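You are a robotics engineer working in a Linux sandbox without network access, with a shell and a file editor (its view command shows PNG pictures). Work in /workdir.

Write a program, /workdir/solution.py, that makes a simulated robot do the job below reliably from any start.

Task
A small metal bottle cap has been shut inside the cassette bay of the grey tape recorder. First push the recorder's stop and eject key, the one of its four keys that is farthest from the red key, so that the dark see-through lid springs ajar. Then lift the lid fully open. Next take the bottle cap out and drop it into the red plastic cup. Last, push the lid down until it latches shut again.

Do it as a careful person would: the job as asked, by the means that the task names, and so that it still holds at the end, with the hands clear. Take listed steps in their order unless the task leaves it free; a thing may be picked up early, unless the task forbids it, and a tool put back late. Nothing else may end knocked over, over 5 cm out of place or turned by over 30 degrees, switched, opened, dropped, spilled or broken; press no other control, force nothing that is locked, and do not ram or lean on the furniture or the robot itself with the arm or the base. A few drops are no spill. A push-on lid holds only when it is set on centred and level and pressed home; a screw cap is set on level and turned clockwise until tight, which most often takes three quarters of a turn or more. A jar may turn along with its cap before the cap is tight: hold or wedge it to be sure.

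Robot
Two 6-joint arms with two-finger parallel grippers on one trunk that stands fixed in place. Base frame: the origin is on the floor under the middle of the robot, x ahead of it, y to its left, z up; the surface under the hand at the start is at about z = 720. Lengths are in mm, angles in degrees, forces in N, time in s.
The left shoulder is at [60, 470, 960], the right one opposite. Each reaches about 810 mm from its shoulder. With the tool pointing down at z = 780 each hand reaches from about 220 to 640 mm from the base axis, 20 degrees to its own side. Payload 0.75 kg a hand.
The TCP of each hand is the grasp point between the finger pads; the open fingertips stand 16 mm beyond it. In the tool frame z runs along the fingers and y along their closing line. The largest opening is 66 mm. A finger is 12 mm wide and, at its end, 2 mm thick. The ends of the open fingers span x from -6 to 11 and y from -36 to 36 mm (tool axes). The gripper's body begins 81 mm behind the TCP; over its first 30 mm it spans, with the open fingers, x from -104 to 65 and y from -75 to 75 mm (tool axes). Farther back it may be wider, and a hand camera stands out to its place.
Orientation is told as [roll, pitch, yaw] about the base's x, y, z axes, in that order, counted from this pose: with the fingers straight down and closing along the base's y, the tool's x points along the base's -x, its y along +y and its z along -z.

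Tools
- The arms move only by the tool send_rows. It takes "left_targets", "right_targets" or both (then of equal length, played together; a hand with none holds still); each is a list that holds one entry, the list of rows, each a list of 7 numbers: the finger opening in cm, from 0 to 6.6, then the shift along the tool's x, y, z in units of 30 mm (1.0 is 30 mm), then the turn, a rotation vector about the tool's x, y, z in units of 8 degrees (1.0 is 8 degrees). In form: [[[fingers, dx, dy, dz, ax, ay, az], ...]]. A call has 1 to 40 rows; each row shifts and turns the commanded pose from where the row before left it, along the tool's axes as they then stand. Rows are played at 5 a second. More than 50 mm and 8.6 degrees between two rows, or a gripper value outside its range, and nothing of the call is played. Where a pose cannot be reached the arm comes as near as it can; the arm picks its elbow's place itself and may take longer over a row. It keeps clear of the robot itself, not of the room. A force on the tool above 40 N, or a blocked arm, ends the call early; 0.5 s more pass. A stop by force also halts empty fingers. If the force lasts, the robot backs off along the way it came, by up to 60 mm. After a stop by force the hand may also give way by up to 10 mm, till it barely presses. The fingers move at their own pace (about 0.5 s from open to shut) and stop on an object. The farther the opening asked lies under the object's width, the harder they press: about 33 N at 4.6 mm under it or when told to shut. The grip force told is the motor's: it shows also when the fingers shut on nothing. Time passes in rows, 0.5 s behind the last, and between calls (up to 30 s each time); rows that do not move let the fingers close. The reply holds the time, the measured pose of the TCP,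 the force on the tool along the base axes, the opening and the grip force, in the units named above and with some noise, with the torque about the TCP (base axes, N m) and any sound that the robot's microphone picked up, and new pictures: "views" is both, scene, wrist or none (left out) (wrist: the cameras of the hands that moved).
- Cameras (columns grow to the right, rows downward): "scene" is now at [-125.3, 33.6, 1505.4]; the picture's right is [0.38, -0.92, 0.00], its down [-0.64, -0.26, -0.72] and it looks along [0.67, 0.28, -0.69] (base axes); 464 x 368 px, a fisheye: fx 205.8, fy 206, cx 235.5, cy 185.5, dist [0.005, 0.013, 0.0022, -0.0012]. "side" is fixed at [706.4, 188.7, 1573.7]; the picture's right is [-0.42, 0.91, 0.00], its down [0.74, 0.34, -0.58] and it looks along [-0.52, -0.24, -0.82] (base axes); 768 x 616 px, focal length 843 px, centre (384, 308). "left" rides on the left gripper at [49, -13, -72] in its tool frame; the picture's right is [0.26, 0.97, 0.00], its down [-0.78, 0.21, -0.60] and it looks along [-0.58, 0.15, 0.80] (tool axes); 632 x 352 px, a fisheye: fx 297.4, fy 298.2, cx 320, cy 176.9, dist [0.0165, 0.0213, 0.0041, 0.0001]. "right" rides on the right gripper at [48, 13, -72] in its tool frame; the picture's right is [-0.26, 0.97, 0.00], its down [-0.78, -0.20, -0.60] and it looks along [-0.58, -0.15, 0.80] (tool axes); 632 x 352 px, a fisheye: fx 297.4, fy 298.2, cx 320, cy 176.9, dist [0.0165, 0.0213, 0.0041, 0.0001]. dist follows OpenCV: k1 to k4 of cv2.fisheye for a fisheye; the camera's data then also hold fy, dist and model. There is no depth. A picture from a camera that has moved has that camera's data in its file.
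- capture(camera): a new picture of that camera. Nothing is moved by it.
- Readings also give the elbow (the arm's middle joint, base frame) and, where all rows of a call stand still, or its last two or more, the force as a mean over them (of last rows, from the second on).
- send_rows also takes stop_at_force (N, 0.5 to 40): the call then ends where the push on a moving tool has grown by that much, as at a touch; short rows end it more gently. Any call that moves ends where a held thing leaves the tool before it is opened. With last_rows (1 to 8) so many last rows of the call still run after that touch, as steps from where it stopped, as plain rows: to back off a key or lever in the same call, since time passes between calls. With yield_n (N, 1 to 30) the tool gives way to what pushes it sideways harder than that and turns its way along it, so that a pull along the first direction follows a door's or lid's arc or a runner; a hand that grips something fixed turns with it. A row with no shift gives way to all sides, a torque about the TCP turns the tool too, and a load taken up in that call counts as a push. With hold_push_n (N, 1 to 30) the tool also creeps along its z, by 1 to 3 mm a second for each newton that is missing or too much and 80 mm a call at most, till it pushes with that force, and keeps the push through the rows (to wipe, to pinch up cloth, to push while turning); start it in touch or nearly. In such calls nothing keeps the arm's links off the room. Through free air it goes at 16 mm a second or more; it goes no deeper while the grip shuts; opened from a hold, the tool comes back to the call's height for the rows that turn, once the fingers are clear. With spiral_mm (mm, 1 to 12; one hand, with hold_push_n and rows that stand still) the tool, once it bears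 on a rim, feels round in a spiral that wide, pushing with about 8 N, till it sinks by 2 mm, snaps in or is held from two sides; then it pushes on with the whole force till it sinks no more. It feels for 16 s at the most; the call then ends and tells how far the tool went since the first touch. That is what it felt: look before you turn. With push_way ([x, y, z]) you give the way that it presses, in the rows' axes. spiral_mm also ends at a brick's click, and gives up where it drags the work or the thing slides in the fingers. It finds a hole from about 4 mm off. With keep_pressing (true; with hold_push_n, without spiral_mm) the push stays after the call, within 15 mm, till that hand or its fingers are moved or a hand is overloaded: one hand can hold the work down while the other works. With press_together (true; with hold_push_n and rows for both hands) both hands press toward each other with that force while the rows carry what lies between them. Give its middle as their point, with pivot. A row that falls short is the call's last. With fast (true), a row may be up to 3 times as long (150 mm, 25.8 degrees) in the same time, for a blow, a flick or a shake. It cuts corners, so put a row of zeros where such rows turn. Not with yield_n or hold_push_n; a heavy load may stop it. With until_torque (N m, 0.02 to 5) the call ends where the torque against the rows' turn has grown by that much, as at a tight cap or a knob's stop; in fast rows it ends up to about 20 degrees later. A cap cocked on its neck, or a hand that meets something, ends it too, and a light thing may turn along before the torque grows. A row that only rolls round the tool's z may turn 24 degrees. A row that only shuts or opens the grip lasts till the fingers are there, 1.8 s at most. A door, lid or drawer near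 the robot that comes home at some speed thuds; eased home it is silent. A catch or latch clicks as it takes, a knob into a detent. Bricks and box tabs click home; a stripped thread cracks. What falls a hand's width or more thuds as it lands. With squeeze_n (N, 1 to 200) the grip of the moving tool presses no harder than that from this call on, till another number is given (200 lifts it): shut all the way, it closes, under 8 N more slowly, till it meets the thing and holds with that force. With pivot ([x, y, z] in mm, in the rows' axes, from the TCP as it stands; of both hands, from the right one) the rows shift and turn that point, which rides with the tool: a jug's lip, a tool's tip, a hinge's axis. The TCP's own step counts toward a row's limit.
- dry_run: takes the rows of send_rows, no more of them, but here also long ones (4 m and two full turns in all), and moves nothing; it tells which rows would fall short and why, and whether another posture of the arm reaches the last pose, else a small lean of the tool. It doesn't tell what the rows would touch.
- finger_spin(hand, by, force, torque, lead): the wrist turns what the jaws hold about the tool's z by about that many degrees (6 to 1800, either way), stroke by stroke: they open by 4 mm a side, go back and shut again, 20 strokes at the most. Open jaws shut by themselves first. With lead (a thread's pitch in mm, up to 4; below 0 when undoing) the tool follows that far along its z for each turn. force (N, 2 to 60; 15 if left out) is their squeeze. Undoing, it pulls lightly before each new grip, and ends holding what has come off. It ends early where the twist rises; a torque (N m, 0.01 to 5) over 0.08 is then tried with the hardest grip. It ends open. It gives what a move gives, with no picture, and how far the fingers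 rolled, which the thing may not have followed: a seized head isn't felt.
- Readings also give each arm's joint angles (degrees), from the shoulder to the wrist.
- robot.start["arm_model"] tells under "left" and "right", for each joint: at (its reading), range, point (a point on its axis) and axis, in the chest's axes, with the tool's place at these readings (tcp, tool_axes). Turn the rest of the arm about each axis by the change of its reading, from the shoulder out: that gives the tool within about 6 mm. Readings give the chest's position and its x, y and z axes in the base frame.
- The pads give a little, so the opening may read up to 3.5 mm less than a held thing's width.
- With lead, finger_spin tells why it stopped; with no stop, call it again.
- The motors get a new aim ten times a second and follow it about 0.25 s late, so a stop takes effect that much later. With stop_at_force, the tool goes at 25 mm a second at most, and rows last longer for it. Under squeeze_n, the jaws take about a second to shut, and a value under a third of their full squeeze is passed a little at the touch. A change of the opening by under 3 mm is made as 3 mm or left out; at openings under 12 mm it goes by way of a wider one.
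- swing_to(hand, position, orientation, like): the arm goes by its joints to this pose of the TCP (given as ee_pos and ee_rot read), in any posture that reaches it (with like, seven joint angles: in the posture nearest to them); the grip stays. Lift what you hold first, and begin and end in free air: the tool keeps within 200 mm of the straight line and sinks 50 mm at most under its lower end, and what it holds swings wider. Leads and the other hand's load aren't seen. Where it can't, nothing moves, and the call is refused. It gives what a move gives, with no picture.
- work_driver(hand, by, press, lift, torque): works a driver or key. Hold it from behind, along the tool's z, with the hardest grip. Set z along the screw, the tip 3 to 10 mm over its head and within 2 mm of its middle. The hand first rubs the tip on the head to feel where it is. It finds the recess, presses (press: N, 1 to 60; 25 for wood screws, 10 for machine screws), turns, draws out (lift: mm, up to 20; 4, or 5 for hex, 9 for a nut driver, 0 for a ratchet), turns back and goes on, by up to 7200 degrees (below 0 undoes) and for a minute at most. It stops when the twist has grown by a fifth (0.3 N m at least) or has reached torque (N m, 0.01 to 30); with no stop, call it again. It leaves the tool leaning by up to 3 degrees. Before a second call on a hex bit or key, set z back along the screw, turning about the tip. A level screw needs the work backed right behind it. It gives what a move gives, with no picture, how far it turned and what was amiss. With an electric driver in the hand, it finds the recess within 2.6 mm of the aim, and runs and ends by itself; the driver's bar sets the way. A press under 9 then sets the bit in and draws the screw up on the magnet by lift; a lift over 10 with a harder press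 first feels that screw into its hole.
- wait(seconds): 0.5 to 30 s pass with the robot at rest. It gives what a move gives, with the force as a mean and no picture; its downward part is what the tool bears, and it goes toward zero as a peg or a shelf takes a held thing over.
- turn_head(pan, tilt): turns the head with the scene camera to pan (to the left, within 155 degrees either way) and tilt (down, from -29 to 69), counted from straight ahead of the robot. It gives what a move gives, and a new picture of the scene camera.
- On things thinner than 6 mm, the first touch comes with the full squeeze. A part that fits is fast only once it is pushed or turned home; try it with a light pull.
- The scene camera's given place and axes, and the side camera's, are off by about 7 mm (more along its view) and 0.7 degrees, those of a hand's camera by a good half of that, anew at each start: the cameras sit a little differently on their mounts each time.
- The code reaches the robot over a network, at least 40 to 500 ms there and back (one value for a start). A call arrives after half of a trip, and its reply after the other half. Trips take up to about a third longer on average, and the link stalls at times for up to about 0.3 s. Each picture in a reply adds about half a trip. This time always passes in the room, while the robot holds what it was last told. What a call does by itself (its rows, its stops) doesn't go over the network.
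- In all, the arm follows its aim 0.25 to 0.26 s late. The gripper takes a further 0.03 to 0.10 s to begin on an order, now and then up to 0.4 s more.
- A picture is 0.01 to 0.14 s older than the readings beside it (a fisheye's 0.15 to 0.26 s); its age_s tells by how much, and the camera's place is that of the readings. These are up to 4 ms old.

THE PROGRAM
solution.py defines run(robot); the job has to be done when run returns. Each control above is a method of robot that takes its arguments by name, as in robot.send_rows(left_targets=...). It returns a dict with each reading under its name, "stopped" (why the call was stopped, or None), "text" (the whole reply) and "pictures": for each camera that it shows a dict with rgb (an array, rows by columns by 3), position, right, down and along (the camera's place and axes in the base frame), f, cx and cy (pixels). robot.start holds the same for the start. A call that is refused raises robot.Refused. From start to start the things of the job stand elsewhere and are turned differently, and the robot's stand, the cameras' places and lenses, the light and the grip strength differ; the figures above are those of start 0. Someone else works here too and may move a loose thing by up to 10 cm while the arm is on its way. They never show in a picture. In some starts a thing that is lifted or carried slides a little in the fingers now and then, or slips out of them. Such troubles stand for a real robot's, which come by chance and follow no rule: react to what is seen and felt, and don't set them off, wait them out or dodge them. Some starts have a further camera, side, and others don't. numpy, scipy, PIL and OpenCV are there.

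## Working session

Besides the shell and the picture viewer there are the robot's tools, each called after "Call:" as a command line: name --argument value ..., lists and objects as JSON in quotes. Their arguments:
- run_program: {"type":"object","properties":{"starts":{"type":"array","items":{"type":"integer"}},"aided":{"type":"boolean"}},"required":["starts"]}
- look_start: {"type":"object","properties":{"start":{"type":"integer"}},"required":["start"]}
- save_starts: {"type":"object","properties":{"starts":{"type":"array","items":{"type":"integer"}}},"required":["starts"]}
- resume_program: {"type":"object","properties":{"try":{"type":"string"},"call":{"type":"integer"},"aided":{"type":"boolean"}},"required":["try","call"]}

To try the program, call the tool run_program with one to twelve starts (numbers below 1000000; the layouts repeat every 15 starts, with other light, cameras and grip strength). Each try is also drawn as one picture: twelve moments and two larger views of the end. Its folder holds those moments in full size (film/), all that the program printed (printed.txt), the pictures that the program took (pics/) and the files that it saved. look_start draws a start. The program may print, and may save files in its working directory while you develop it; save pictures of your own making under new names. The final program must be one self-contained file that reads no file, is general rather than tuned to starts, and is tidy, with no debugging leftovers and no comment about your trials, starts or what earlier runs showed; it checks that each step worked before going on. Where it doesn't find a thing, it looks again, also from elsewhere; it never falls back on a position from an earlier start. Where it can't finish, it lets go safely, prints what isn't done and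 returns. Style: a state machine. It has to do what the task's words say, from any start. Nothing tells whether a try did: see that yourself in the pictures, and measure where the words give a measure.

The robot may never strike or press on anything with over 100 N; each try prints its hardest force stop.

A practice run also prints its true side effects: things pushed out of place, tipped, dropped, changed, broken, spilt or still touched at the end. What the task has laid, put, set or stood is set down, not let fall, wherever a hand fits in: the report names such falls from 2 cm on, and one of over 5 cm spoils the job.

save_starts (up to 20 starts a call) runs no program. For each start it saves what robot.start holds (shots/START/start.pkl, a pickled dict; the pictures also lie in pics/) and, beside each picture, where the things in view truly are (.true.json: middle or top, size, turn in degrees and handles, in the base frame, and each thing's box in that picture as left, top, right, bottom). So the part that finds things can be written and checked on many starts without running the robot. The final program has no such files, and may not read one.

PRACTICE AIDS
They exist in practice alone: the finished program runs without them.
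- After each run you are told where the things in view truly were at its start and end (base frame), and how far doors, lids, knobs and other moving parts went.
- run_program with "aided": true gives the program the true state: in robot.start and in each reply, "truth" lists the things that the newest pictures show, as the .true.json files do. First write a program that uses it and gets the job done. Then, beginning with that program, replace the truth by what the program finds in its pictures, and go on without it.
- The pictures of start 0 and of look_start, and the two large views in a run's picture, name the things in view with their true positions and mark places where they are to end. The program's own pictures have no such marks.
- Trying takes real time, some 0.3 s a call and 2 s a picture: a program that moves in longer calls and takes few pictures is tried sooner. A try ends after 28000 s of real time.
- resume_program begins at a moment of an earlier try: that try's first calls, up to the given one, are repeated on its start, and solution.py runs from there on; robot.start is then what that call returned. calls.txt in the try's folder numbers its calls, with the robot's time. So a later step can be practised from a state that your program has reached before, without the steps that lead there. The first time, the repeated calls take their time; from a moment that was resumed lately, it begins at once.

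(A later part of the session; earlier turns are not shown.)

```bash
cd /workdir && cat src/e_world.py src/f_plan.py
```

```text
# ---------------------------------------------------------------- what is known of the scene

def circle(radius, height, count=48):
    angles = np.linspace(0, 2 * np.pi, count, endpoint=False)
    return np.c_[radius * np.cos(angles), radius * np.sin(angles), np.full(count, height)]


def redness(rgb):
    red, green, blue = np.moveaxis(rgb.astype(np.float32), -1, 0)
    return (red - green - 0.5 * np.abs(green - blue)) / (red + green + blue + 30)


def greenness(rgb):
    red, green, blue = np.moveaxis(rgb.astype(np.float32), -1, 0)
    return (green - np.maximum(red, blue)) / (red + green + blue + 20)


def yellowness(rgb):
    red, green, blue = np.moveaxis(rgb.astype(np.float32), -1, 0)
    return (np.minimum(red, green) - blue) / (red + green + blue + 30)


def paleness(rgb):
    return rgb.min(-1) / 255


@dataclass
class Round:
    """A round thing of one colour, which lies above one of the thresholds."""
    foot_radius: float
    top_radius: float
    height: float
    colour: object
    thresholds: tuple

    @property
    def hull(self):
        return np.vstack([circle(self.foot_radius, 0), circle(self.top_radius, self.height)])


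CUP = Round(27.5, 36.5, 100, redness, (0.16, 0.11, 0.24))
CAP = Round(15.5, 13.4, 6, greenness, (0.10, 0.06))
UPTURNED_CAP = Round(13.4, 15.5, 6, paleness, tuple(np.arange(0.2, 0.96, 0.06)))
BOTTLE_LID = Round(15.5, 15.5, 13, yellowness, (0.17, 0.12))
BOTTLE_RADIUS, BOTTLE_HEIGHT = 32.0, 216.0


class World:
    """Kalman estimate of the recorder, its lid and the error in the hand's readings."""
    PLACE, YAW, LID, SHIFT, TILT = slice(0, 3), 3, 4, slice(5, 8), slice(8, 11)
    TABLE = 720.0

    def __init__(self, robot, arm):
        self.robot, self.arm, self.recorder = robot, arm, Recorder()
        self.values = np.zeros(11)
        self.values[2] = self.TABLE + Recorder.HEIGHT
        self.covariance = np.diag(np.array([20, 20, 4, 6, 1, 6, 6, 6, 3, 3, 3.0]) ** 2)
        self.told_mount = arm.pose.inverse() * Picture(robot.start["pictures"][arm.side]).pose
        self.mount = self.told_mount.shifted(Fingers.CAMERA_SHIFT)
        self.told, self.picture = arm.pose, None
        self.cup = self.bottle = None

    @property
    def table(self):
        return self.values[2] - Recorder.HEIGHT

    @property
    def lid(self):
        return self.values[self.LID]

    def frame(self, values=None):
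        values = self.values if values is None else values
        return Pose(values[self.PLACE], turn(UP * values[self.YAW]))

    def true_pose(self, told, values=None):
        values = self.values if values is None else values
        return Pose(told.place + values[self.SHIFT], turn(values[self.TILT]) @ told.axes)

    def told_pose(self, true):
        return Pose(true.place - self.values[self.SHIFT], turn(-self.values[self.TILT]) @ true.axes)

    def camera(self, values=None):
        return self.true_pose(self.told, values) * self.mount

    def loosen(self, index, spread):
        self.covariance[index, index] += np.square(spread)

    def expect(self, index, value, spread):
        """Forget what was known of some values, and take this instead."""
        self.covariance[index, :] = self.covariance[:, index] = 0
        self.values[index], self.covariance[index, index] = value, np.square(spread)

    def capture(self, mask=True):
        """Take a wrist picture; the hand's error may have drifted with the way gone since the last one."""
        self.picture = Picture(self.robot.capture(camera=self.arm.side)["pictures"][self.arm.side])
        if mask:
            self.picture.hidden |= Fingers.mask(self.picture, self.mount, self.arm.width, self.arm.holding)
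        told = self.picture.pose * self.told_mount.inverse()
        gone = self.told.inverse() * told
        way = min(np.linalg.norm(gone.place) + 2 * np.linalg.norm(turn_vector(gone.axes)), 300)
        self.loosen([5, 6, 7], 1.2 + way / 90)
        self.loosen([8, 9, 10], 0.4 + way / 200)
        self.loosen([0, 1, 3], 0.3)
        self.told = told

    def calibrate(self):
        """Find how the camera sits on the hand from the edges of the open fingers."""
        self.capture(mask=False)
        points, directions = Fingers.edges(self.arm.width)
        nominal = self.told_mount.shifted(Fingers.CAMERA_SHIFT)

        def mount(values):
            return Pose(nominal.place + values[:3], turn(values[3:]) @ nominal.axes)

        def edges(values):
            view = mount(values).inverse()
            return view(points), directions @ view.axes.T

        fit = EdgeFitter(self.picture, edges, lambda values: np.ones(len(points), bool), np.zeros(6),
                         np.diag([16, 16, 16, 0.16, 0.16, 0.16])).solve()
        if fit.quality > 0.62:
            self.mount = mount(fit.values)
        return fit.quality > 0.62

    def fitter(self, values, covariance):
        def edges(values):
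            points, directions = self.recorder.edges(values[self.LID])
            view = self.camera(values).inverse() * self.frame(values)
            return view(points), directions @ view.axes.T

        def visible(values):
            return self.recorder.visible(values[self.LID], self.frame(values).inverse()(self.camera(values).place))

        return EdgeFitter(self.picture, edges, visible, values, covariance)

    def believable(self, fit):
        """Enough edges match, and the red key, if in view, is the reddest of the keys."""
        if fit.seen < 30 or fit.quality < 0.3:
            return False
        view = self.camera(fit.values).inverse() * self.frame(fit.values)
        reds = []
        for low, high in Recorder.KEYS:
            pixels = self.picture.pixels(view(np.random.default_rng(0).uniform(low, high, (200, 3))))
            pixels = pixels[self.picture.shows(pixels)]
            colours = self.picture.sample(self.picture.rgb, pixels[None])[0] if len(pixels) > 120 else None
            reds.append(np.nan if colours is None else np.percentile(redness(colours), 85))
        return not (reds[0] < 0.02 or any(red > 0.08 for red in reds[1:]))

    def adopt(self, fit):
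        if not self.believable(fit):
            return False
        self.values, self.covariance = fit.values, fit.covariance
        return True

    def track(self):
        """Update from the latest picture; False if the recorder is not seen where it was."""
        return self.adopt(self.fitter(self.values, self.covariance).solve())

    def track_lid(self, angles, spread):
        """Update from the latest picture, trying the lid at several angles."""
        fits = []
        for angle in angles:
            self.expect(self.LID, angle, spread)
            fits.append(self.fitter(self.values, self.covariance).solve(3))
        return self.adopt(max(fits, key=lambda fit: fit.merit))

    def from_above(self, middle, reach, scale):
        """The latest picture as seen from straight above, true to scale at the height of the middle."""
        grid = np.stack(np.meshgrid(*[np.arange(-reach, reach + 1) * scale] * 2), -1)
        points = middle + np.dstack([grid, np.zeros(grid.shape[:2])])
        pixels = self.picture.pixels(self.camera().inverse()(points))
        smooth = cv2.GaussianBlur(self.picture.rgb, (0, 0), 0.8)
        plan = Picture({"rgb": self.picture.sample(smooth, pixels), "position": middle, "f": 1, "cx": 0, "cy": 0,
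                        "right": [1, 0, 0], "down": [0, 1, 0], "along": [0, 0, 1]})
        plan.hidden = cv2.dilate(np.uint8(~self.picture.shows(pixels)), np.ones((5, 5))) > 0
        return plan

    def search(self, reach=130, scale=2.5):
        """Look for the recorder anywhere in the latest picture, turned any way."""
        self.expect([2, 5, 6, 7], [self.TABLE + Recorder.HEIGHT, 0, 0, 0], 6)
        camera = self.camera()
        ray = camera.axes @ self.picture.rays(self.picture.centre * [1, 0.6])
        middle = camera.place + ray * (self.values[2] - camera.place[2]) / ray[2]
        plan = self.from_above(middle, reach, scale)
        points, directions = self.recorder.edges(self.lid)
        flat = (self.recorder.visible(self.lid, np.array([100, 0, 1e4])) & (np.abs(points[:, 2] - 4) < 6)
                & (np.abs(directions[:, 2]) < 0.5))
        hints = []
        for yaw in range(-180, 180, 5):
            spin = turn(UP * yaw)[:2].T
            scores = plan.shift_scores(points[flat] @ spin / scale + reach,
                                       np.cross(directions[flat], UP) @ spin, reach)
            row, column = np.unravel_index(scores.argmax(), scores.shape)
            hints.append((scores.max(), *middle[:2] + (np.array([column, row]) - reach) * scale, yaw))
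        fits = []
        for _, *hint in sorted(hints, reverse=True)[:6]:
            self.expect([0, 1, self.YAW], hint, [8, 8, 3])
            fits.append(self.fitter(self.values, self.covariance).solve(3))
        fits = [fit for fit in fits if fit.seen > 150 and self.believable(fit)]
        return bool(fits) and self.adopt(max(fits, key=lambda fit: fit.merit))

    def blobs(self, thing, near):
        """Outlines of the patches of the thing's colour; those at an expected place count as one."""
        picture = self.picture
        colour = thing.colour(cv2.GaussianBlur(picture.rgb, (0, 0), 0.8))
        allowed = ~picture.hidden
        if near is not None:
            outline = picture.pixels(self.camera().inverse()(thing.hull * [1.6, 1.6, 1] + near))
            allowed &= cv2.fillConvexPoly(np.zeros(allowed.shape, np.uint8), cv2.convexHull(np.int32(outline)), 1) > 0
        for threshold in thing.thresholds:
            mask = cv2.morphologyEx(np.uint8((colour > threshold) & allowed), cv2.MORPH_CLOSE, np.ones((5, 5)))
            contours = cv2.findContours(mask, cv2.RETR_LIST, cv2.CHAIN_APPROX_NONE)[0]
            contours = [contour for contour in contours if cv2.contourArea(contour, oriented=True) < -60]
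            yield from (contour[:, 0].astype(float) for contour in contours)
            if near is not None and len(contours) > 1:
                yield np.vstack(contours)[:, 0].astype(float)

    def find_round(self, thing, level, spread, near=None):
        """Feet of all blobs in the latest picture that have the thing's shape and size, the best first."""
        picture, camera, hull = self.picture, self.camera(), thing.hull
        normals, view, found = circle(1, 0, 36)[:, :2], camera.inverse(), []
        free = cv2.erode(np.uint8(np.pad(~picture.hidden, 1)), np.ones((7, 7)))[1:-1, 1:-1] > 0
        for pixels in self.blobs(thing, near):
            extremes = pixels[(pixels @ normals.T).argmax(0)]
            clear = free[tuple(extremes[:, ::-1].astype(int).T)]
            ray = camera.axes @ picture.rays(extremes.mean(0))
            if clear.sum() < (22 if near is None else 10) or ray[2] > -0.2:
                continue
            guess = camera.place + ray * (level + thing.height / 2 - camera.place[2]) / ray[2] - UP * thing.height / 2
            size = np.ptp(picture.pixels(view(hull + guess)), axis=0).mean()
            if not 0.5 < np.ptp(pixels, axis=0).mean() / size < 1.4:
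                continue
            extent = (extremes * normals).sum(1) - 0.3

            def misfit(place):
                outline = picture.pixels(view(hull + place))
                return np.r_[((outline @ normals.T).max(0) - extent)[clear] / 2, (place[2] - level) / spread]

            foot = least_squares(misfit, guess, loss="soft_l1").x
            error = 2 * np.percentile(np.abs(misfit(foot)[:-1]), 80) / (0.6 + 0.03 * size)
            outline = cv2.convexHull(np.float32(picture.pixels(view(hull + foot))))
            filled = near is not None or cv2.contourArea(np.float32(pixels)) > 0.7 * cv2.contourArea(outline)
            if error < 1 and filled and abs(foot[2] - level) < 3 * spread:
                found.append((error + 10 / clear.sum(), foot))
        return [foot for _, foot in sorted(found, key=lambda item: item[0])]

    def support(self, place):
        """Height of what a small thing would lie on at this place."""
        local = self.frame().inverse()(place)[:2]
        for (low, high), depth in ((Recorder.BAY, -Recorder.BAY_FLOOR), (Recorder.CASE, 0)):
            if np.all((local > np.add(low[:2], -2)) & (local < np.add(high[:2], 2))):
                return self.values[2] - depth
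        return self.table

    def find_caps(self):
        """Bottle caps that lie in the bay, on the recorder or on the table: (foot, which way up)."""
        levels = self.values[2] + np.array([Recorder.BAY_FLOOR, 0, -Recorder.HEIGHT])
        return [(foot, side) for side in (CAP, UPTURNED_CAP) for level in levels
                for foot in self.find_round(side, level, 4) if abs(self.support(foot) - level) < 1]

    def note_bottle(self):
        for foot in self.find_round(BOTTLE_LID, self.table + BOTTLE_HEIGHT - BOTTLE_LID.height, 6)[:1]:
            self.bottle = np.r_[foot[:2], self.table]


# ---------------------------------------------------------------- room for the hand

def box_gap(points, low, high):
    """Least distance from the points to a box; below zero when one is inside."""
    beyond = np.maximum(np.subtract(low, points), np.subtract(points, high))
    return (np.linalg.norm(np.maximum(beyond, 0), axis=1) + np.minimum(beyond.max(1), 0)).min()


def cylinder_gap(points, foot, radius, height):
    flat = np.c_[np.linalg.norm((points - foot)[:, :2], axis=1), points[:, 2] - foot[2]]
    return box_gap(flat, (-radius, -height), (radius, height))


def hand_points(*openings):
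    """Points on the edges of the fingers at these openings, and on the gripper's body, in the tool's axes."""
    lines = [line for opening, part, side in itertools.product(openings, Fingers.PARTS, (-1, 1))
             for line in itertools.combinations(Fingers.opened(part, opening, side), 2)]
    tips = [Fingers.opened(Fingers.PARTS[0][:3], opening, side) for opening in openings for side in (-1, 1)]
    body = [line for box in Fingers.BODY for line in box_lines(*box)]
    points = np.vstack([*tips, line_points(lines, 2.5)[0], line_points(body, 6)[0]])
    cells = np.round(points / np.where(points[:, 2:] > -12, 1.5, 5))
    return points[np.unique(np.c_[cells, points[:, 2] > -12], axis=0, return_index=True)[1]]


def room_for(world, points, foot):
    """Least gap around points of the hand at work above a foot, weighed by how much room each thing deserves."""
    tall = ((world.cup, CUP.top_radius, CUP.height), (world.bottle, BOTTLE_RADIUS, BOTTLE_HEIGHT))
    gaps = [cylinder_gap(points, *thing) / 2 - 3 for thing in tall if thing[0] is not None]
    to_recorder = world.frame().inverse()
    points, foot = to_recorder(points), to_recorder(foot)
    to_lid = Recorder.lid_pose(world.lid).inverse()
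    behind = UP * (60 if to_lid(foot)[2] < 0 else -60)
    gaps += [box_gap(to_lid(points), np.minimum(low, low + behind), np.maximum(high, high + behind)) / 2 - 4
             for low, high in (Recorder.PLATE, Recorder.TAB)]
    near = points[(points[:, 2] > foot[2] + 3) & (points[:, 2] < 25)]
    if len(near):
        gaps += [box_gap(near, *box) - 5 for box in Recorder.KEYS]
        gaps += [box_gap(near, *box) - 1 for box in Recorder.SOLIDS]
    return min(gaps)


def best_reachable(world, plans, lift):
    """Of (merit, pose, plan) the best plan that the arm reaches, also when lifted; a stretched arm counts less."""
    best, choice = -np.inf, None
    for merit, pose, plan in sorted(plans, key=lambda item: -item[0]):
        if merit <= best:
            break
        pose = world.told_pose(pose)
        elbow = world.arm.elbow(pose, pose.shifted(UP * lift))
        merit -= 0.15 * max(Arm.EASY_ELBOW - elbow, 0)
        if elbow > 28 and merit > best:
            best, choice = merit, plan
    if choice is None:
        raise OutOfReach
    return best, choice


def grasp_pose(foot, lean, yaw):
    """Fingers on both sides of the cap, their lower corners on its support and near its middle."""
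    tip = foot + heading(yaw) * np.clip(lean / 6, -3, 3) + UP * 4.8 * abs(np.sin(np.radians(lean)))
    return hand_at(tip, lean, yaw, yaw)


def plan_grasp(world, foot, opening, failed):
    """The way to pinch the cap at its rim with the most room around the hand: merit, (lean, yaw)."""
    points, plans = hand_points(opening, 30), []
    for lean, yaw in itertools.product(range(-35, 41, 5), range(-180, 180, 5)):
        pose = grasp_pose(foot, lean, yaw)
        room = room_for(world, pose(points), foot)
        if room > -10:
            room = min(room, *(room_for(world, pose(points) + UP * lift, foot) for lift in (20, 45, 80)))
        doubt = sum(1.0 for plan in failed if abs(plan[0] - lean) + abs(plan[1] - yaw) < 12)
        plans.append((min(room, 6) - 0.04 * abs(lean - 15) - doubt, pose, (lean, yaw)))
    return best_reachable(world, plans, 80)


def plan_release(world, height):
    """The way to hold the fingertips over the cup with room around the hand: (lean, toward, yaw)."""
    tip = world.cup + UP * (CUP.height + height)
    toward, points, plans = world.arm.toward(tip), hand_points(44), []
    points = points[points[:, 2] < -20]
    spin = azimuth_of(world.arm.pose.axes[:, 1]) - 90 - world.arm.toward(world.arm.pose.place)
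    spin = (spin + 180) % 360 - 180
    for lean, turned in itertools.product(range(0, 71, 5), range(-160, 161, 20)):
        pose = hand_at(tip, lean, toward, toward + turned)
        room = min(room_for(world, pose(points), tip), pose(points)[:, 2].min() - world.table - 65)
        plans.append((min(room, 8) - 0.03 * abs(lean - 20) - 0.01 * abs(turned - spin), pose,
                      (lean, toward, toward + turned)))
    return best_reachable(world, plans, 70)[1]
```

```bash
cd /workdir && cat src/g_job.py dev.py
```

```text
# ---------------------------------------------------------------- the job

class Retry(Exception):
    """A step did not go as it should; the hand backs off and the scene is looked at anew."""


class Job:
    """The state machine: each state is a method that returns the next one."""
    RECORDER_SURVEYS = [(380, -130), (330, 0), (380, -300), (480, -130), (260, -200), (400, -450)]
    CUP_SURVEYS = [(360, -90), (440, -40), (300, 40), (400, 80), (300, -250), (480, -250)]
    ANY_LID = [0, 12, 30, 50, 70, 85, 99]
    LATCHED, FULLY_OPEN = 4.5, 97.0
    TAB_OPENING, CAP_OPENING = 62.0, 42.0
    VISITS = 8

    def __init__(self, robot):
        self.robot, self.arm = robot, Arm(robot, "right")
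        self.world = World(robot, self.arm)
        self.cap = self.cap_side = self.lost_at = None
        self.cap_in_cup = False
        self.failed_grasps = []

    # ---- moves and looks that the states share

    def hand(self):
        return self.world.true_pose(self.arm.pose)

    def check_move(self, done):
        if self.lost_at is not None and self.arm.opening == 0 and not self.cap_in_cup:
            self.lost_at = self.hand().place
            if not self.arm.holding:
                raise Retry("the cap has left the fingers")
        if not done:
            raise Retry("a move was stopped")

    def go(self, *poses, **options):
        self.check_move(self.arm.move(*map(self.world.told_pose, poses), **options))

    def travel(self, pose):
        self.check_move(self.arm.travel(self.world.told_pose(pose)))

    def watch(self, lid_angles=None):
        self.world.capture()
        if not (self.world.track_lid(lid_angles, 4) if lid_angles else self.world.track()):
            raise Retry("the recorder is not where it was")

    def approach(self, target, distances):
        """Come toward a target in stages, correcting the aim from a picture at each."""
        for distance in distances:
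            self.go(target(distance), step=np.clip(distance / 5, 3, 20), hold=2)
            self.watch()

    def press(self, pose, depths):
        """Press straight down, a little harder each time, until something clicks."""
        for depth in depths:
            self.go(pose.shifted(UP * -depth), step=3, free=False)
            if "click" in self.arm.heard:
                return

    def easy_lean(self, leans, poses):
        """The first lean at which the arm is not stretched in any of the poses, else the one that stretches it least."""
        elbows = [min(self.arm.elbow(*map(self.world.told_pose, poses(lean))), Arm.EASY_ELBOW) for lean in leans]
        if max(elbows) == 0:
            raise OutOfReach
        return leans[int(np.argmax(elbows))]

    def look_down(self, place, height):
        """Take a picture from straight above a place, through the gap between the open fingers."""
        toward = self.arm.toward(place)

        def pose(lean):
            hand = hand_at([0, 0, 0], lean, toward, toward - 165)
            return hand.shifted([*place[:2], self.world.table + height] - (hand * self.world.mount).place)

        self.arm.opening = 66
        self.travel(pose(self.easy_lean(range(25, 61, 5), lambda lean: [pose(lean)])))
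        self.world.capture()
        self.world.track()

    def at_lid(self, angle, radius, above, lean):
        point = Recorder.lid_pose(angle)([radius, 0, above])
        return self.world.frame() * hand_at(point, max(lean, 10 + 0.45 * angle))

    def next_step(self):
        world = self.world
        if self.cap_in_cup:
            return self.close_lid if world.lid > self.LATCHED else self.finish
        if world.cup is None:
            return self.find_cup
        if self.arm.holding:
            return self.drop_cap
        if self.lost_at is not None or world.lid > self.FULLY_OPEN:
            return self.find_cap
        return self.open_lid if world.lid > self.LATCHED else self.press_key

    # ---- states

    def prepare(self):
        Arm(self.robot, "left").move(hand_at([330, 330, 1090]))
        for place in self.RECORDER_SURVEYS:
            self.arm.swing(hand_at([*place, 1000]))
            self.arm.grip(66)
            if self.world.calibrate():
                break
        return self.find_recorder

    def find_recorder(self):
        world = self.world
        for place in self.RECORDER_SURVEYS:
            self.travel(hand_at([*place, 1000]))
            world.capture()
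            if world.search():
                self.go(world.frame() * hand_at([-70, -10, 190]), hold=2)
                self.watch(self.ANY_LID)
                return self.next_step()
        raise Retry("the recorder is not to be seen")

    def find_cup(self):
        world = self.world
        for place in self.CUP_SURVEYS:
            tip = np.array([*place, world.table + 370])
            toward = self.arm.toward(tip)
            self.travel(hand_at(tip, 35, toward, toward + 160))
            world.capture()
            world.track()
            world.note_bottle()
            for foot in world.find_round(CUP, world.table, 15)[:1]:
                world.cup = np.r_[foot[:2], world.table]
                return self.next_step()
        raise Retry("the cup is not to be seen")

    def press_key(self):
        world = self.world
        self.travel(world.frame() * hand_at([-40, 10, 150], 10, 30, 15))
        self.watch()
        toward = self.arm.toward(world.frame()(Recorder.EJECT_KEY)) + 10

        def pose(distance, lean):
            tip = world.frame()(Recorder.EJECT_KEY) + UP * (2 + distance)
            return hand_at(tip + heading(toward) * (4 - 0.5 * max(distance - 15, 0)), lean, toward, toward)

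        lean = self.easy_lean(range(24, 49, 4), lambda lean: [pose(-10, lean), pose(15, lean)])
        self.approach(lambda distance: pose(distance, lean), [75])
        self.arm.grip(0)
        self.approach(lambda distance: pose(distance, lean), [40, 15])
        self.press(pose(0, lean), (5, 9, 13, 17))
        self.go(pose(15, lean), pose(75, lean), step=10)
        self.arm.opening = self.TAB_OPENING
        self.go(world.frame() * hand_at([-10, 0, 130], 10), hold=2)
        self.watch([0, 12])
        return self.next_step()

    def open_lid(self):
        world = self.world
        lean = self.easy_lean(range(10, 46, 5), lambda lean: [self.at_lid(12, 84, above, lean) for above in (6, 60)])

        def at_tab(distance, angle=None):
            return self.at_lid(world.lid if angle is None else angle, 84.2, 6.5 + distance, lean)

        self.arm.opening = self.TAB_OPENING
        self.travel(at_tab(55).shifted(UP * 50 - heading(0) * 20))
        self.approach(at_tab, [55, 28, 12])
        self.go(at_tab(0), step=3)
        self.arm.grip(0, squeeze=8)
        try:
            if not 35 < self.arm.width < 45:
                raise Retry("the fingers missed the lid's tab")
            self.go(*[at_tab(0, angle) for angle in np.linspace(world.lid, 103, 22)[1:]], step=8, free=False)
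        finally:
            self.arm.grip(self.TAB_OPENING)
        self.go(at_tab(25, 100), at_tab(25, 100).shifted(UP * 55), step=10)
        self.travel(world.frame() * hand_at([20, -25, 130], 15, 100, 110))
        self.watch(self.ANY_LID)
        return self.next_step()

    def find_cap(self):
        world = self.world
        self.arm.opening = 66
        self.travel(world.frame() * hand_at([20, -25, 130], 15, 100, 110))
        self.watch()
        for self.cap, self.cap_side in world.find_caps()[:1]:
            return self.take_cap
        for place in (self.lost_at, world.cup, world.frame().place, world.frame()([100, 200, 0])):
            if place is not None:
                self.look_down(place, 380)
                for self.cap, self.cap_side in world.find_caps()[:1]:
                    return self.take_cap
        raise Retry("the cap is not to be seen")

    def take_cap(self):
        world = self.world
        merit, plan = plan_grasp(world, self.cap, self.CAP_OPENING, self.failed_grasps)
        self.failed_grasps.append(plan)

        def pose(height):
            return grasp_pose(self.cap, *plan).shifted(UP * height - heading(self.arm.toward(self.cap)))

        self.arm.opening = self.CAP_OPENING
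        self.travel(pose(world.table + 170 - self.cap[2]))
        for height in (45, 26, 13, 6):
            self.go(pose(height), step=np.clip(height / 4, 3, 20), hold=2, free=height > 10)
            world.capture()
            world.track()
            caps = world.find_round(self.cap_side, world.support(self.cap), 3, near=self.cap)
            if caps:
                self.cap = caps[0]
            elif 6 < height < 40:
                raise Retry("the cap is not where it was")
        for depth in (1.5, 4, 6.5):
            self.go(pose(-depth), step=3, free=False, hold=2)
            if self.hand().place[2] - pose(-depth).place[2] > 2:
                break
        self.arm.grip(0, squeeze=6)
        if not self.arm.holding:
            raise Retry("the fingers missed the cap")
        self.lost_at = self.cap
        self.go(pose(20), step=5, free=False, hold=0)
        self.go(pose(world.table + 165 - self.cap[2]), step=15)
        return self.next_step()

    def drop_cap(self):
        world = self.world
        plan = plan_release(world, 15)

        def pose(height):
            return hand_at(world.cup + UP * (CUP.height + height), *plan)

        self.travel(pose(70))
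        for height in (35, 15):
            world.capture()
            cups = world.find_round(CUP, world.table, 6, near=world.cup)
            if not cups:
                world.cup = None
                raise Retry("the cup is not where it was")
            world.cup = np.r_[cups[0][:2], world.table]
            self.go(pose(height), step=8, hold=2)
        self.arm.grip(44)
        self.lost_at = world.cup
        self.go(pose(70), step=10)
        return self.check_cup

    def check_cup(self):
        world = self.world
        self.rise(250)
        self.look_down(world.cup, 350)
        print("in cup", world.find_round(CAP, world.table + 3, 8), world.find_round(UPTURNED_CAP, world.table + 3, 8), world.find_round(CUP, world.table, 8))
        self.cap_in_cup = True
        return self.next_step()

    def close_lid(self):
        world = self.world
        self.arm.opening = 66
        self.travel(world.frame() * hand_at([-70, -10, 190]))
        self.watch(self.ANY_LID)
        lean = self.easy_lean(range(10, 46, 5), lambda lean: [self.at_lid(0, 68, above, lean) for above in (0, 60)])
        self.arm.opening = 0
        self.go(self.at_lid(world.lid, 68, 30, lean).shifted(UP * 70))
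        self.approach(lambda above: self.at_lid(world.lid, 68, above, lean), [30])
        arc = np.linspace(world.lid, 12, 20)
        self.go(*[self.at_lid(angle, 68, 4, lean) for angle in arc], step=8, free=False)
        self.press(self.at_lid(0, 68, 4, lean), (0, 5, 10, 15, 20, 26))
        self.go(self.at_lid(0, 68, 60, lean), step=10)
        self.arm.opening = 66
        self.go(world.frame() * hand_at([-10, 0, 130], 10), hold=3)
        self.watch([0, 12, 30])
        return self.next_step()

    def rise(self, height):
        """Lift the hand to a height above the table, drawing it in as far as its reach asks."""
        hand = self.hand()
        lift, inward = UP * max(self.world.table + height - hand.place[2], 20), -heading(self.arm.toward(hand.place))
        pull = self.easy_lean(range(0, 150, 10), lambda pull: [hand.shifted(lift + inward * pull)])
        self.arm.move(self.world.told_pose(hand.shifted(lift + inward * pull)), step=12, free=False)

    def back_off(self):
        if not self.arm.holding:
            self.arm.grip(max(self.arm.opening, 30))
        self.rise(230)
        self.arm.swing(self.arm.pose)
        if self.arm.holding:
            return self.next_step()
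        self.arm.opening = 66
        return self.find_recorder

    def finish(self):
        self.rise(260)
        print("The cap is in the cup and the lid is latched.")
        return None

    def run(self):
        state, visits = self.prepare, Counter()
        while state:
            visits[state] += 1
            if visits[state] > self.VISITS:
                print("giving up")
                return
            try:
                state = state()
            except (Retry, OutOfReach, self.robot.Refused) as trouble:
                print(f"{state.__name__}: {trouble!r}")
                state = self.back_off


def run(robot):
    Job(robot).run()


# ================= development harness (not part of the final program)
import pickle, time, traceback
np.set_printoptions(suppress=True, linewidth=220, precision=1)
LOG = []; STATES = []
class Spy:
    def __init__(s, robot): s._r = robot; s.start = robot.start; s.Refused = robot.Refused; s.n = 0; s.last = robot.start
    def __getattr__(s, name):
        f = getattr(s._r, name)
        def call(**k):
            r = f(**k); s.n += 1; LOG.append(dict(call=name, n=s.n, args=k, r=r)); s.last = r
            return r
        return call
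def _truth(r):
    o = ''
    for t in r.get('truth') or []:
        if t['name'] == 'cassette lid': o += ' LID %s' % t.get('now')
        if t['name'] in ('bottle cap', 'plastic cup', 'tape recorder'): o += ' %s %s' % (t['name'][-3:], [int(v) for v in t['centre']])
    return o
_follow = Arm.follow
def follow(s, path, free=True, hold=1):
    d = _follow(s, path, free, hold); aim = s.forward(path[-1])[0]
    print('  #%d t%.0f %s move' % (s.robot.n, s.reply['t'], s.side[0]), aim.place, 'err', s.pose.place - aim.place, 'w', s.width, s.heard, s.reply['stopped'] or '', '' if d else 'SHORT')
    return d
Arm.follow = follow
_grip = Arm.grip
def grip(s, *a, **k):
    p = s.pose.place; d = _grip(s, *a, **k); print('  #%d grip' % s.robot.n, a, k, 'w', s.width, 'F', s.read('finger_force'), 'moved', s.pose.place - p, s.heard); return d
Arm.grip = grip
_capture = World.capture
def capture(s, *a, **k):
    _capture(s, *a, **k); LOG[-1]['world'] = dict(values=s.values.copy(), cov=s.covariance.copy(), mount=(s.mount.place, s.mount.axes), told=(s.told.place, s.told.axes), width=s.arm.width, side=s.arm.side, holding=s.arm.holding, cup=s.cup, bottle=s.bottle)
    print('  #%d look' % s.robot.n, _truth(s.robot.last))
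World.capture = capture
_adopt = World.adopt
def adopt(s, fit):
    ok = _adopt(s, fit); LOG[-1]['fit'] = dict(values=fit.values.copy(), ok=ok, q=fit.quality)
    print('     fit', ok, fit.values, 'n', fit.seen, 'q %.2f' % fit.quality); return ok
World.adopt = adopt
def _named(name):
    f = getattr(Job, name)
    def g(s, *a): print('==', name); STATES.append(name); return f(s, *a)
    g.__name__ = name; setattr(Job, name, g)
for _n in ('prepare', 'find_recorder', 'find_cup', 'press_key', 'open_lid', 'take_cap', 'find_cap', 'check_cup', 'back_off', 'finish', 'drop_cap', 'close_lid'):
    if hasattr(Job, _n): _named(_n)
_run = run
def run(robot):
    LOG.append(dict(call='start', n=0, r=robot.start))
    try: _run(Spy(robot))
    except Exception: print(traceback.format_exc()[-900:])
    finally:
        pickle.dump(LOG, open('log.pkl', 'wb'))
        print(' ' * 1700); print(' '.join(STATES))
_pg = plan_grasp
def plan_grasp(world, foot, *a):
    t = time.time(); r = _pg(world, foot, *a); print('  plan_grasp', world.frame().inverse()(foot), r, '%.1fs' % (time.time() - t)); return r
_pr = plan_release
def plan_release(world, *a):
    t = time.time(); r = _pr(world, *a); print('  plan_release', world.cup, world.bottle, np.array(r), '%.1fs' % (time.time() - t)); return r
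```

Call:
run_program --starts '[3,1]' --aided true

```text
start 3: the program ran to its end; ended at 316 s after 128 calls; force stops 0; side effects: none; picture: runs/014_start3/film.png
truly, at the start (base frame, mm): tape stop and eject button middle [582.0, -79.0, 777.0], slid to -0.0 (shut 0.0, open 4.0); cassette lid middle [516.0, -130.0, 775.0], turned to -0.0 degrees (shut 0.0, open 100.0); plastic cup middle [435.0, 133.0, 770.0], turned -88.0 degrees; lid middle [370.0, 220.0, 930.0], turned 90.0 degrees; water bottle middle [370.0, 220.0, 826.0], turned 90.0 degrees; recorder plug middle [360.0, -10.0, 754.0], turned 90.0 degrees; tape recorder middle [490.0, -130.0, 746.0], turned 90.0 degrees; recorder cord middle [476.0, 2.0, 733.0]; tape play button middle [582.0, -147.0, 777.0], slid to -0.0 (shut 0.0, open 4.0); tape record button middle [582.0, -181.0, 777.0], slid to -0.0 (shut 0.0, open 4.0); tape rewind button middle [582.0, -113.0, 777.0], slid to -0.0 (shut 0.0, open 4.0); headphones middle [516.0, -385.0, 758.0], turned -90.0 degrees; flight case plug middle [360.0, -500.0, 754.0], turned 90.0 degrees; record cleaning mat middle [650.0, 135.0, 721.0], turned 90.0 degrees
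truly, at the end (base frame, mm): tape stop and eject button middle [582.0, -79.0, 777.0], slid to -0.0 (shut 0.0, open 4.0); cassette lid middle [461.0, -130.0, 820.0], turned to 100.0 degrees (shut 0.0, open 100.0); plastic cup middle [435.0, 133.0, 770.0], turned -88.0 degrees; tape play button middle [582.0, -147.0, 777.0], slid to -0.0 (shut 0.0, open 4.0); tape record button middle [582.0, -181.0, 777.0], slid to -0.0 (shut 0.0, open 4.0); tape rewind button middle [582.0, -113.0, 777.0], slid to -0.0 (shut 0.0, open 4.0); tape recorder middle [490.0, -130.0, 746.0], turned 90.0 degrees; lid middle [370.0, 220.0, 930.0], turned 90.0 degrees; recorder cord middle [475.0, 2.0, 733.0]; recorder plug middle [360.0, -10.0, 754.0], turned 90.0 degrees; headphones middle [516.0, -385.0, 758.0], turned -90.0 degrees; cassette middle [715.0, -250.0, 725.0], turned 107.0 degrees; cassette middle [740.0, -110.0, 725.0], turned 81.0 degrees; water bottle middle [370.0, 220.0, 826.0], turned 90.0 degrees; sponge middle [730.0, -400.0, 736.0]; record cleaning mat middle [650.0, 135.0, 721.0], turned 90.0 degrees
truly, parts that move: tape stop and eject button slides from 0 (shut) to 4 (open) mm: -0 at the start, -0 to 4 on the way, -0 at the end; cassette lid turns from 0 (shut) to 100 (open) degrees: -0 at the start, -0 to 100 on the way, 100 at the end; tape play button slides from 0 (shut) to 4 (open) mm: -0 at the start, -0 to -0 on the way, -0 at the end; tape record button slides from 0 (shut) to 4 (open) mm: -0 at the start, -0 to -0 on the way, -0 at the end; tape rewind button slides from 0 (shut) to 4 (open) mm: -0 at the start, -0 to -0 on the way, -0 at the end
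 -0.8    0.5    0.1   -1.4    1.5] n 471 q 0.63
== find_cap
  #124 t311 r move [ 518.3 -161.5  917. ] err [-1.3  0.   0.4] w 66.1   
  #125 look  LID 100.0 cup [435, 133, 770] der [490, -130, 746]
     fit True [ 499.6 -132.5  771.9    0.7  101.2    7.6   -5.7    2.1   -0.2   -2.1    1.6] n 298 q 0.69
find_cap: OutOfReach()
== back_off
  #126 grip (66,) {} w 66.1 F 0.0 moved [ 0.4  0.1 -0.1] 
  #127 t315 r move [ 517.4 -161.4  947.8] err [-1.7 -0.9 -1.1] w 66.1   
giving up
                                                                                                                                                                                                                                                                                                                                                                                                                                                                                                                                                                                                                                                                                                                                                                                                                                                                                                                                                                                                                                                                                                                                                                                                                                                                                                                                                                                                                                                                                                                                                                                                                                                                                                                                                                    
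prepare find_recorder find_cup press_key open_lid find_cap take_cap drop_cap check_cup back_off find_recorder find_cap back_off find_recorder find_cap back_off find_recorder find_cap back_off find_recorder find_cap back_off find_recorder find_cap back_off find_recorder find_cap back_off find_recorder find_cap back_off

start 1: the program ran to its end; ended at 181 s after 76 calls; force stops 0; side effects: none; picture: runs/014_start1/film.png
truly, at the start (base frame, mm): tape stop and eject button middle [582.0, -129.0, 777.0], slid to -0.0 (shut 0.0, open 4.0); cassette lid middle [516.0, -180.0, 775.0], turned to -0.0 degrees (shut 0.0, open 100.0); plastic cup middle [321.0, 56.0, 770.0], turned -172.0 degrees; lid middle [370.0, 170.0, 930.0], turned 90.0 degrees; water bottle middle [370.0, 170.0, 826.0], turned 90.0 degrees; recorder plug middle [360.0, -60.0, 754.0], turned 90.0 degrees; tape recorder middle [490.0, -180.0, 746.0], turned 90.0 degrees; headphones middle [516.0, -435.0, 758.0], turned -90.0 degrees; tape record button middle [582.0, -231.0, 777.0], slid to -0.0 (shut 0.0, open 4.0); tape play button middle [582.0, -197.0, 777.0], slid to -0.0 (shut 0.0, open 4.0); recorder cord middle [476.0, -48.0, 733.0]; tape rewind button middle [582.0, -163.0, 777.0], slid to -0.0 (shut 0.0, open 4.0); flight case plug middle [360.0, -550.0, 754.0], turned 90.0 degrees
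truly, at the end (base frame, mm): tape stop and eject button middle [580.0, -129.0, 777.0], slid to -0.0 (shut 0.0, open 4.0); cassette lid middle [515.0, -180.0, 775.0], turned to 0.4 degrees (shut 0.0, open 100.0); plastic cup middle [321.0, 56.0, 770.0], turned -172.0 degrees; tape play button middle [580.0, -197.0, 777.0], slid to -0.0 (shut 0.0, open 4.0); tape rewind button middle [580.0, -163.0, 777.0], slid to -0.0 (shut 0.0, open 4.0); tape record button middle [580.0, -231.0, 777.0], slid to -0.0 (shut 0.0, open 4.0); tape recorder middle [488.0, -180.0, 746.0], turned 90.0 degrees; lid middle [370.0, 170.0, 930.0], turned 90.0 degrees; recorder plug middle [360.0, -60.0, 754.0], turned 90.0 degrees; recorder cord middle [475.0, -48.0, 733.0]; headphones middle [516.0, -435.0, 758.0], turned -90.0 degrees; water bottle middle [370.0, 170.0, 826.0], turned 90.0 degrees; cassette middle [740.0, -160.0, 725.0], turned 81.0 degrees; cassette middle [715.0, -300.0, 725.0], turned 107.0 degrees; record cleaning mat middle [650.0, 85.0, 721.0], turned 90.0 degrees; sponge middle [730.0, -450.0, 736.0]
truly, parts that move: tape stop and eject button slides from 0 (shut) to 4 (open) mm: -0 at the start, -0 to 4 on the way, -0 at the end; cassette lid turns from 0 (shut) to 100 (open) degrees: -0 at the start, -0 to 100 on the way, 0.4 at the end; tape record button slides from 0 (shut) to 4 (open) mm: -0 at the start, -0 to -0 on the way, -0 at the end; tape play button slides from 0 (shut) to 4 (open) mm: -0 at the start, -0 to -0 on the way, -0 at the end; tape rewind button slides from 0 (shut) to 4 (open) mm: -0 at the start, -0 to -0 on the way, -0 at the end
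3  817.2] err [-1.2 -1.7 -1.3] w 0.0   
  #70 t170 r move [ 540.7 -186.2  803.5] err [-0.8 -1.8 -1.8] w 0.0   
  #71 t171 r move [ 540.7 -186.2  798.5] err [-0.5 -2.1 -2.1] w 0.0   
  #72 t172 r move [ 540.7 -186.2  793.5] err [ 0.6 -2.  -1.2] w 0.0 click  
  #73 t175 r move [ 540.7 -186.2  859.5] err [ 1.3 -3.6 -0.3] w 0.0   
  #74 t177 r move [ 482.7 -187.7  927.5] err [-1.1  1.   0.3] w 65.7   
  #75 look  LID 0.4 cup [321, 56, 770] der [488, -180, 746]
     fit True [ 483.7 -188.3  771.9    1.6   -0.7  -10.2   -1.4    0.5   -1.7   -4.7    5.4] n 317 q 0.71
== finish
  #76 t181 r move [ 481.6 -186.7  979.4] err [ 0.  -0.2  0.8] w 65.7   
The cap is in the cup and the lid is latched.
                                                                                                                                                                                                                                                                                                                                                                                                                                                                                                                                                                                                                                                                                                                                                                                                                                                                                                                                                                                                                                                                                                                                                                                                                                                                                                                                                                                                                                                                                                                                                                                                                                                                                                                                                                    
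prepare find_recorder find_cup press_key open_lid find_cap take_cap drop_cap check_cup close_lid finish
```

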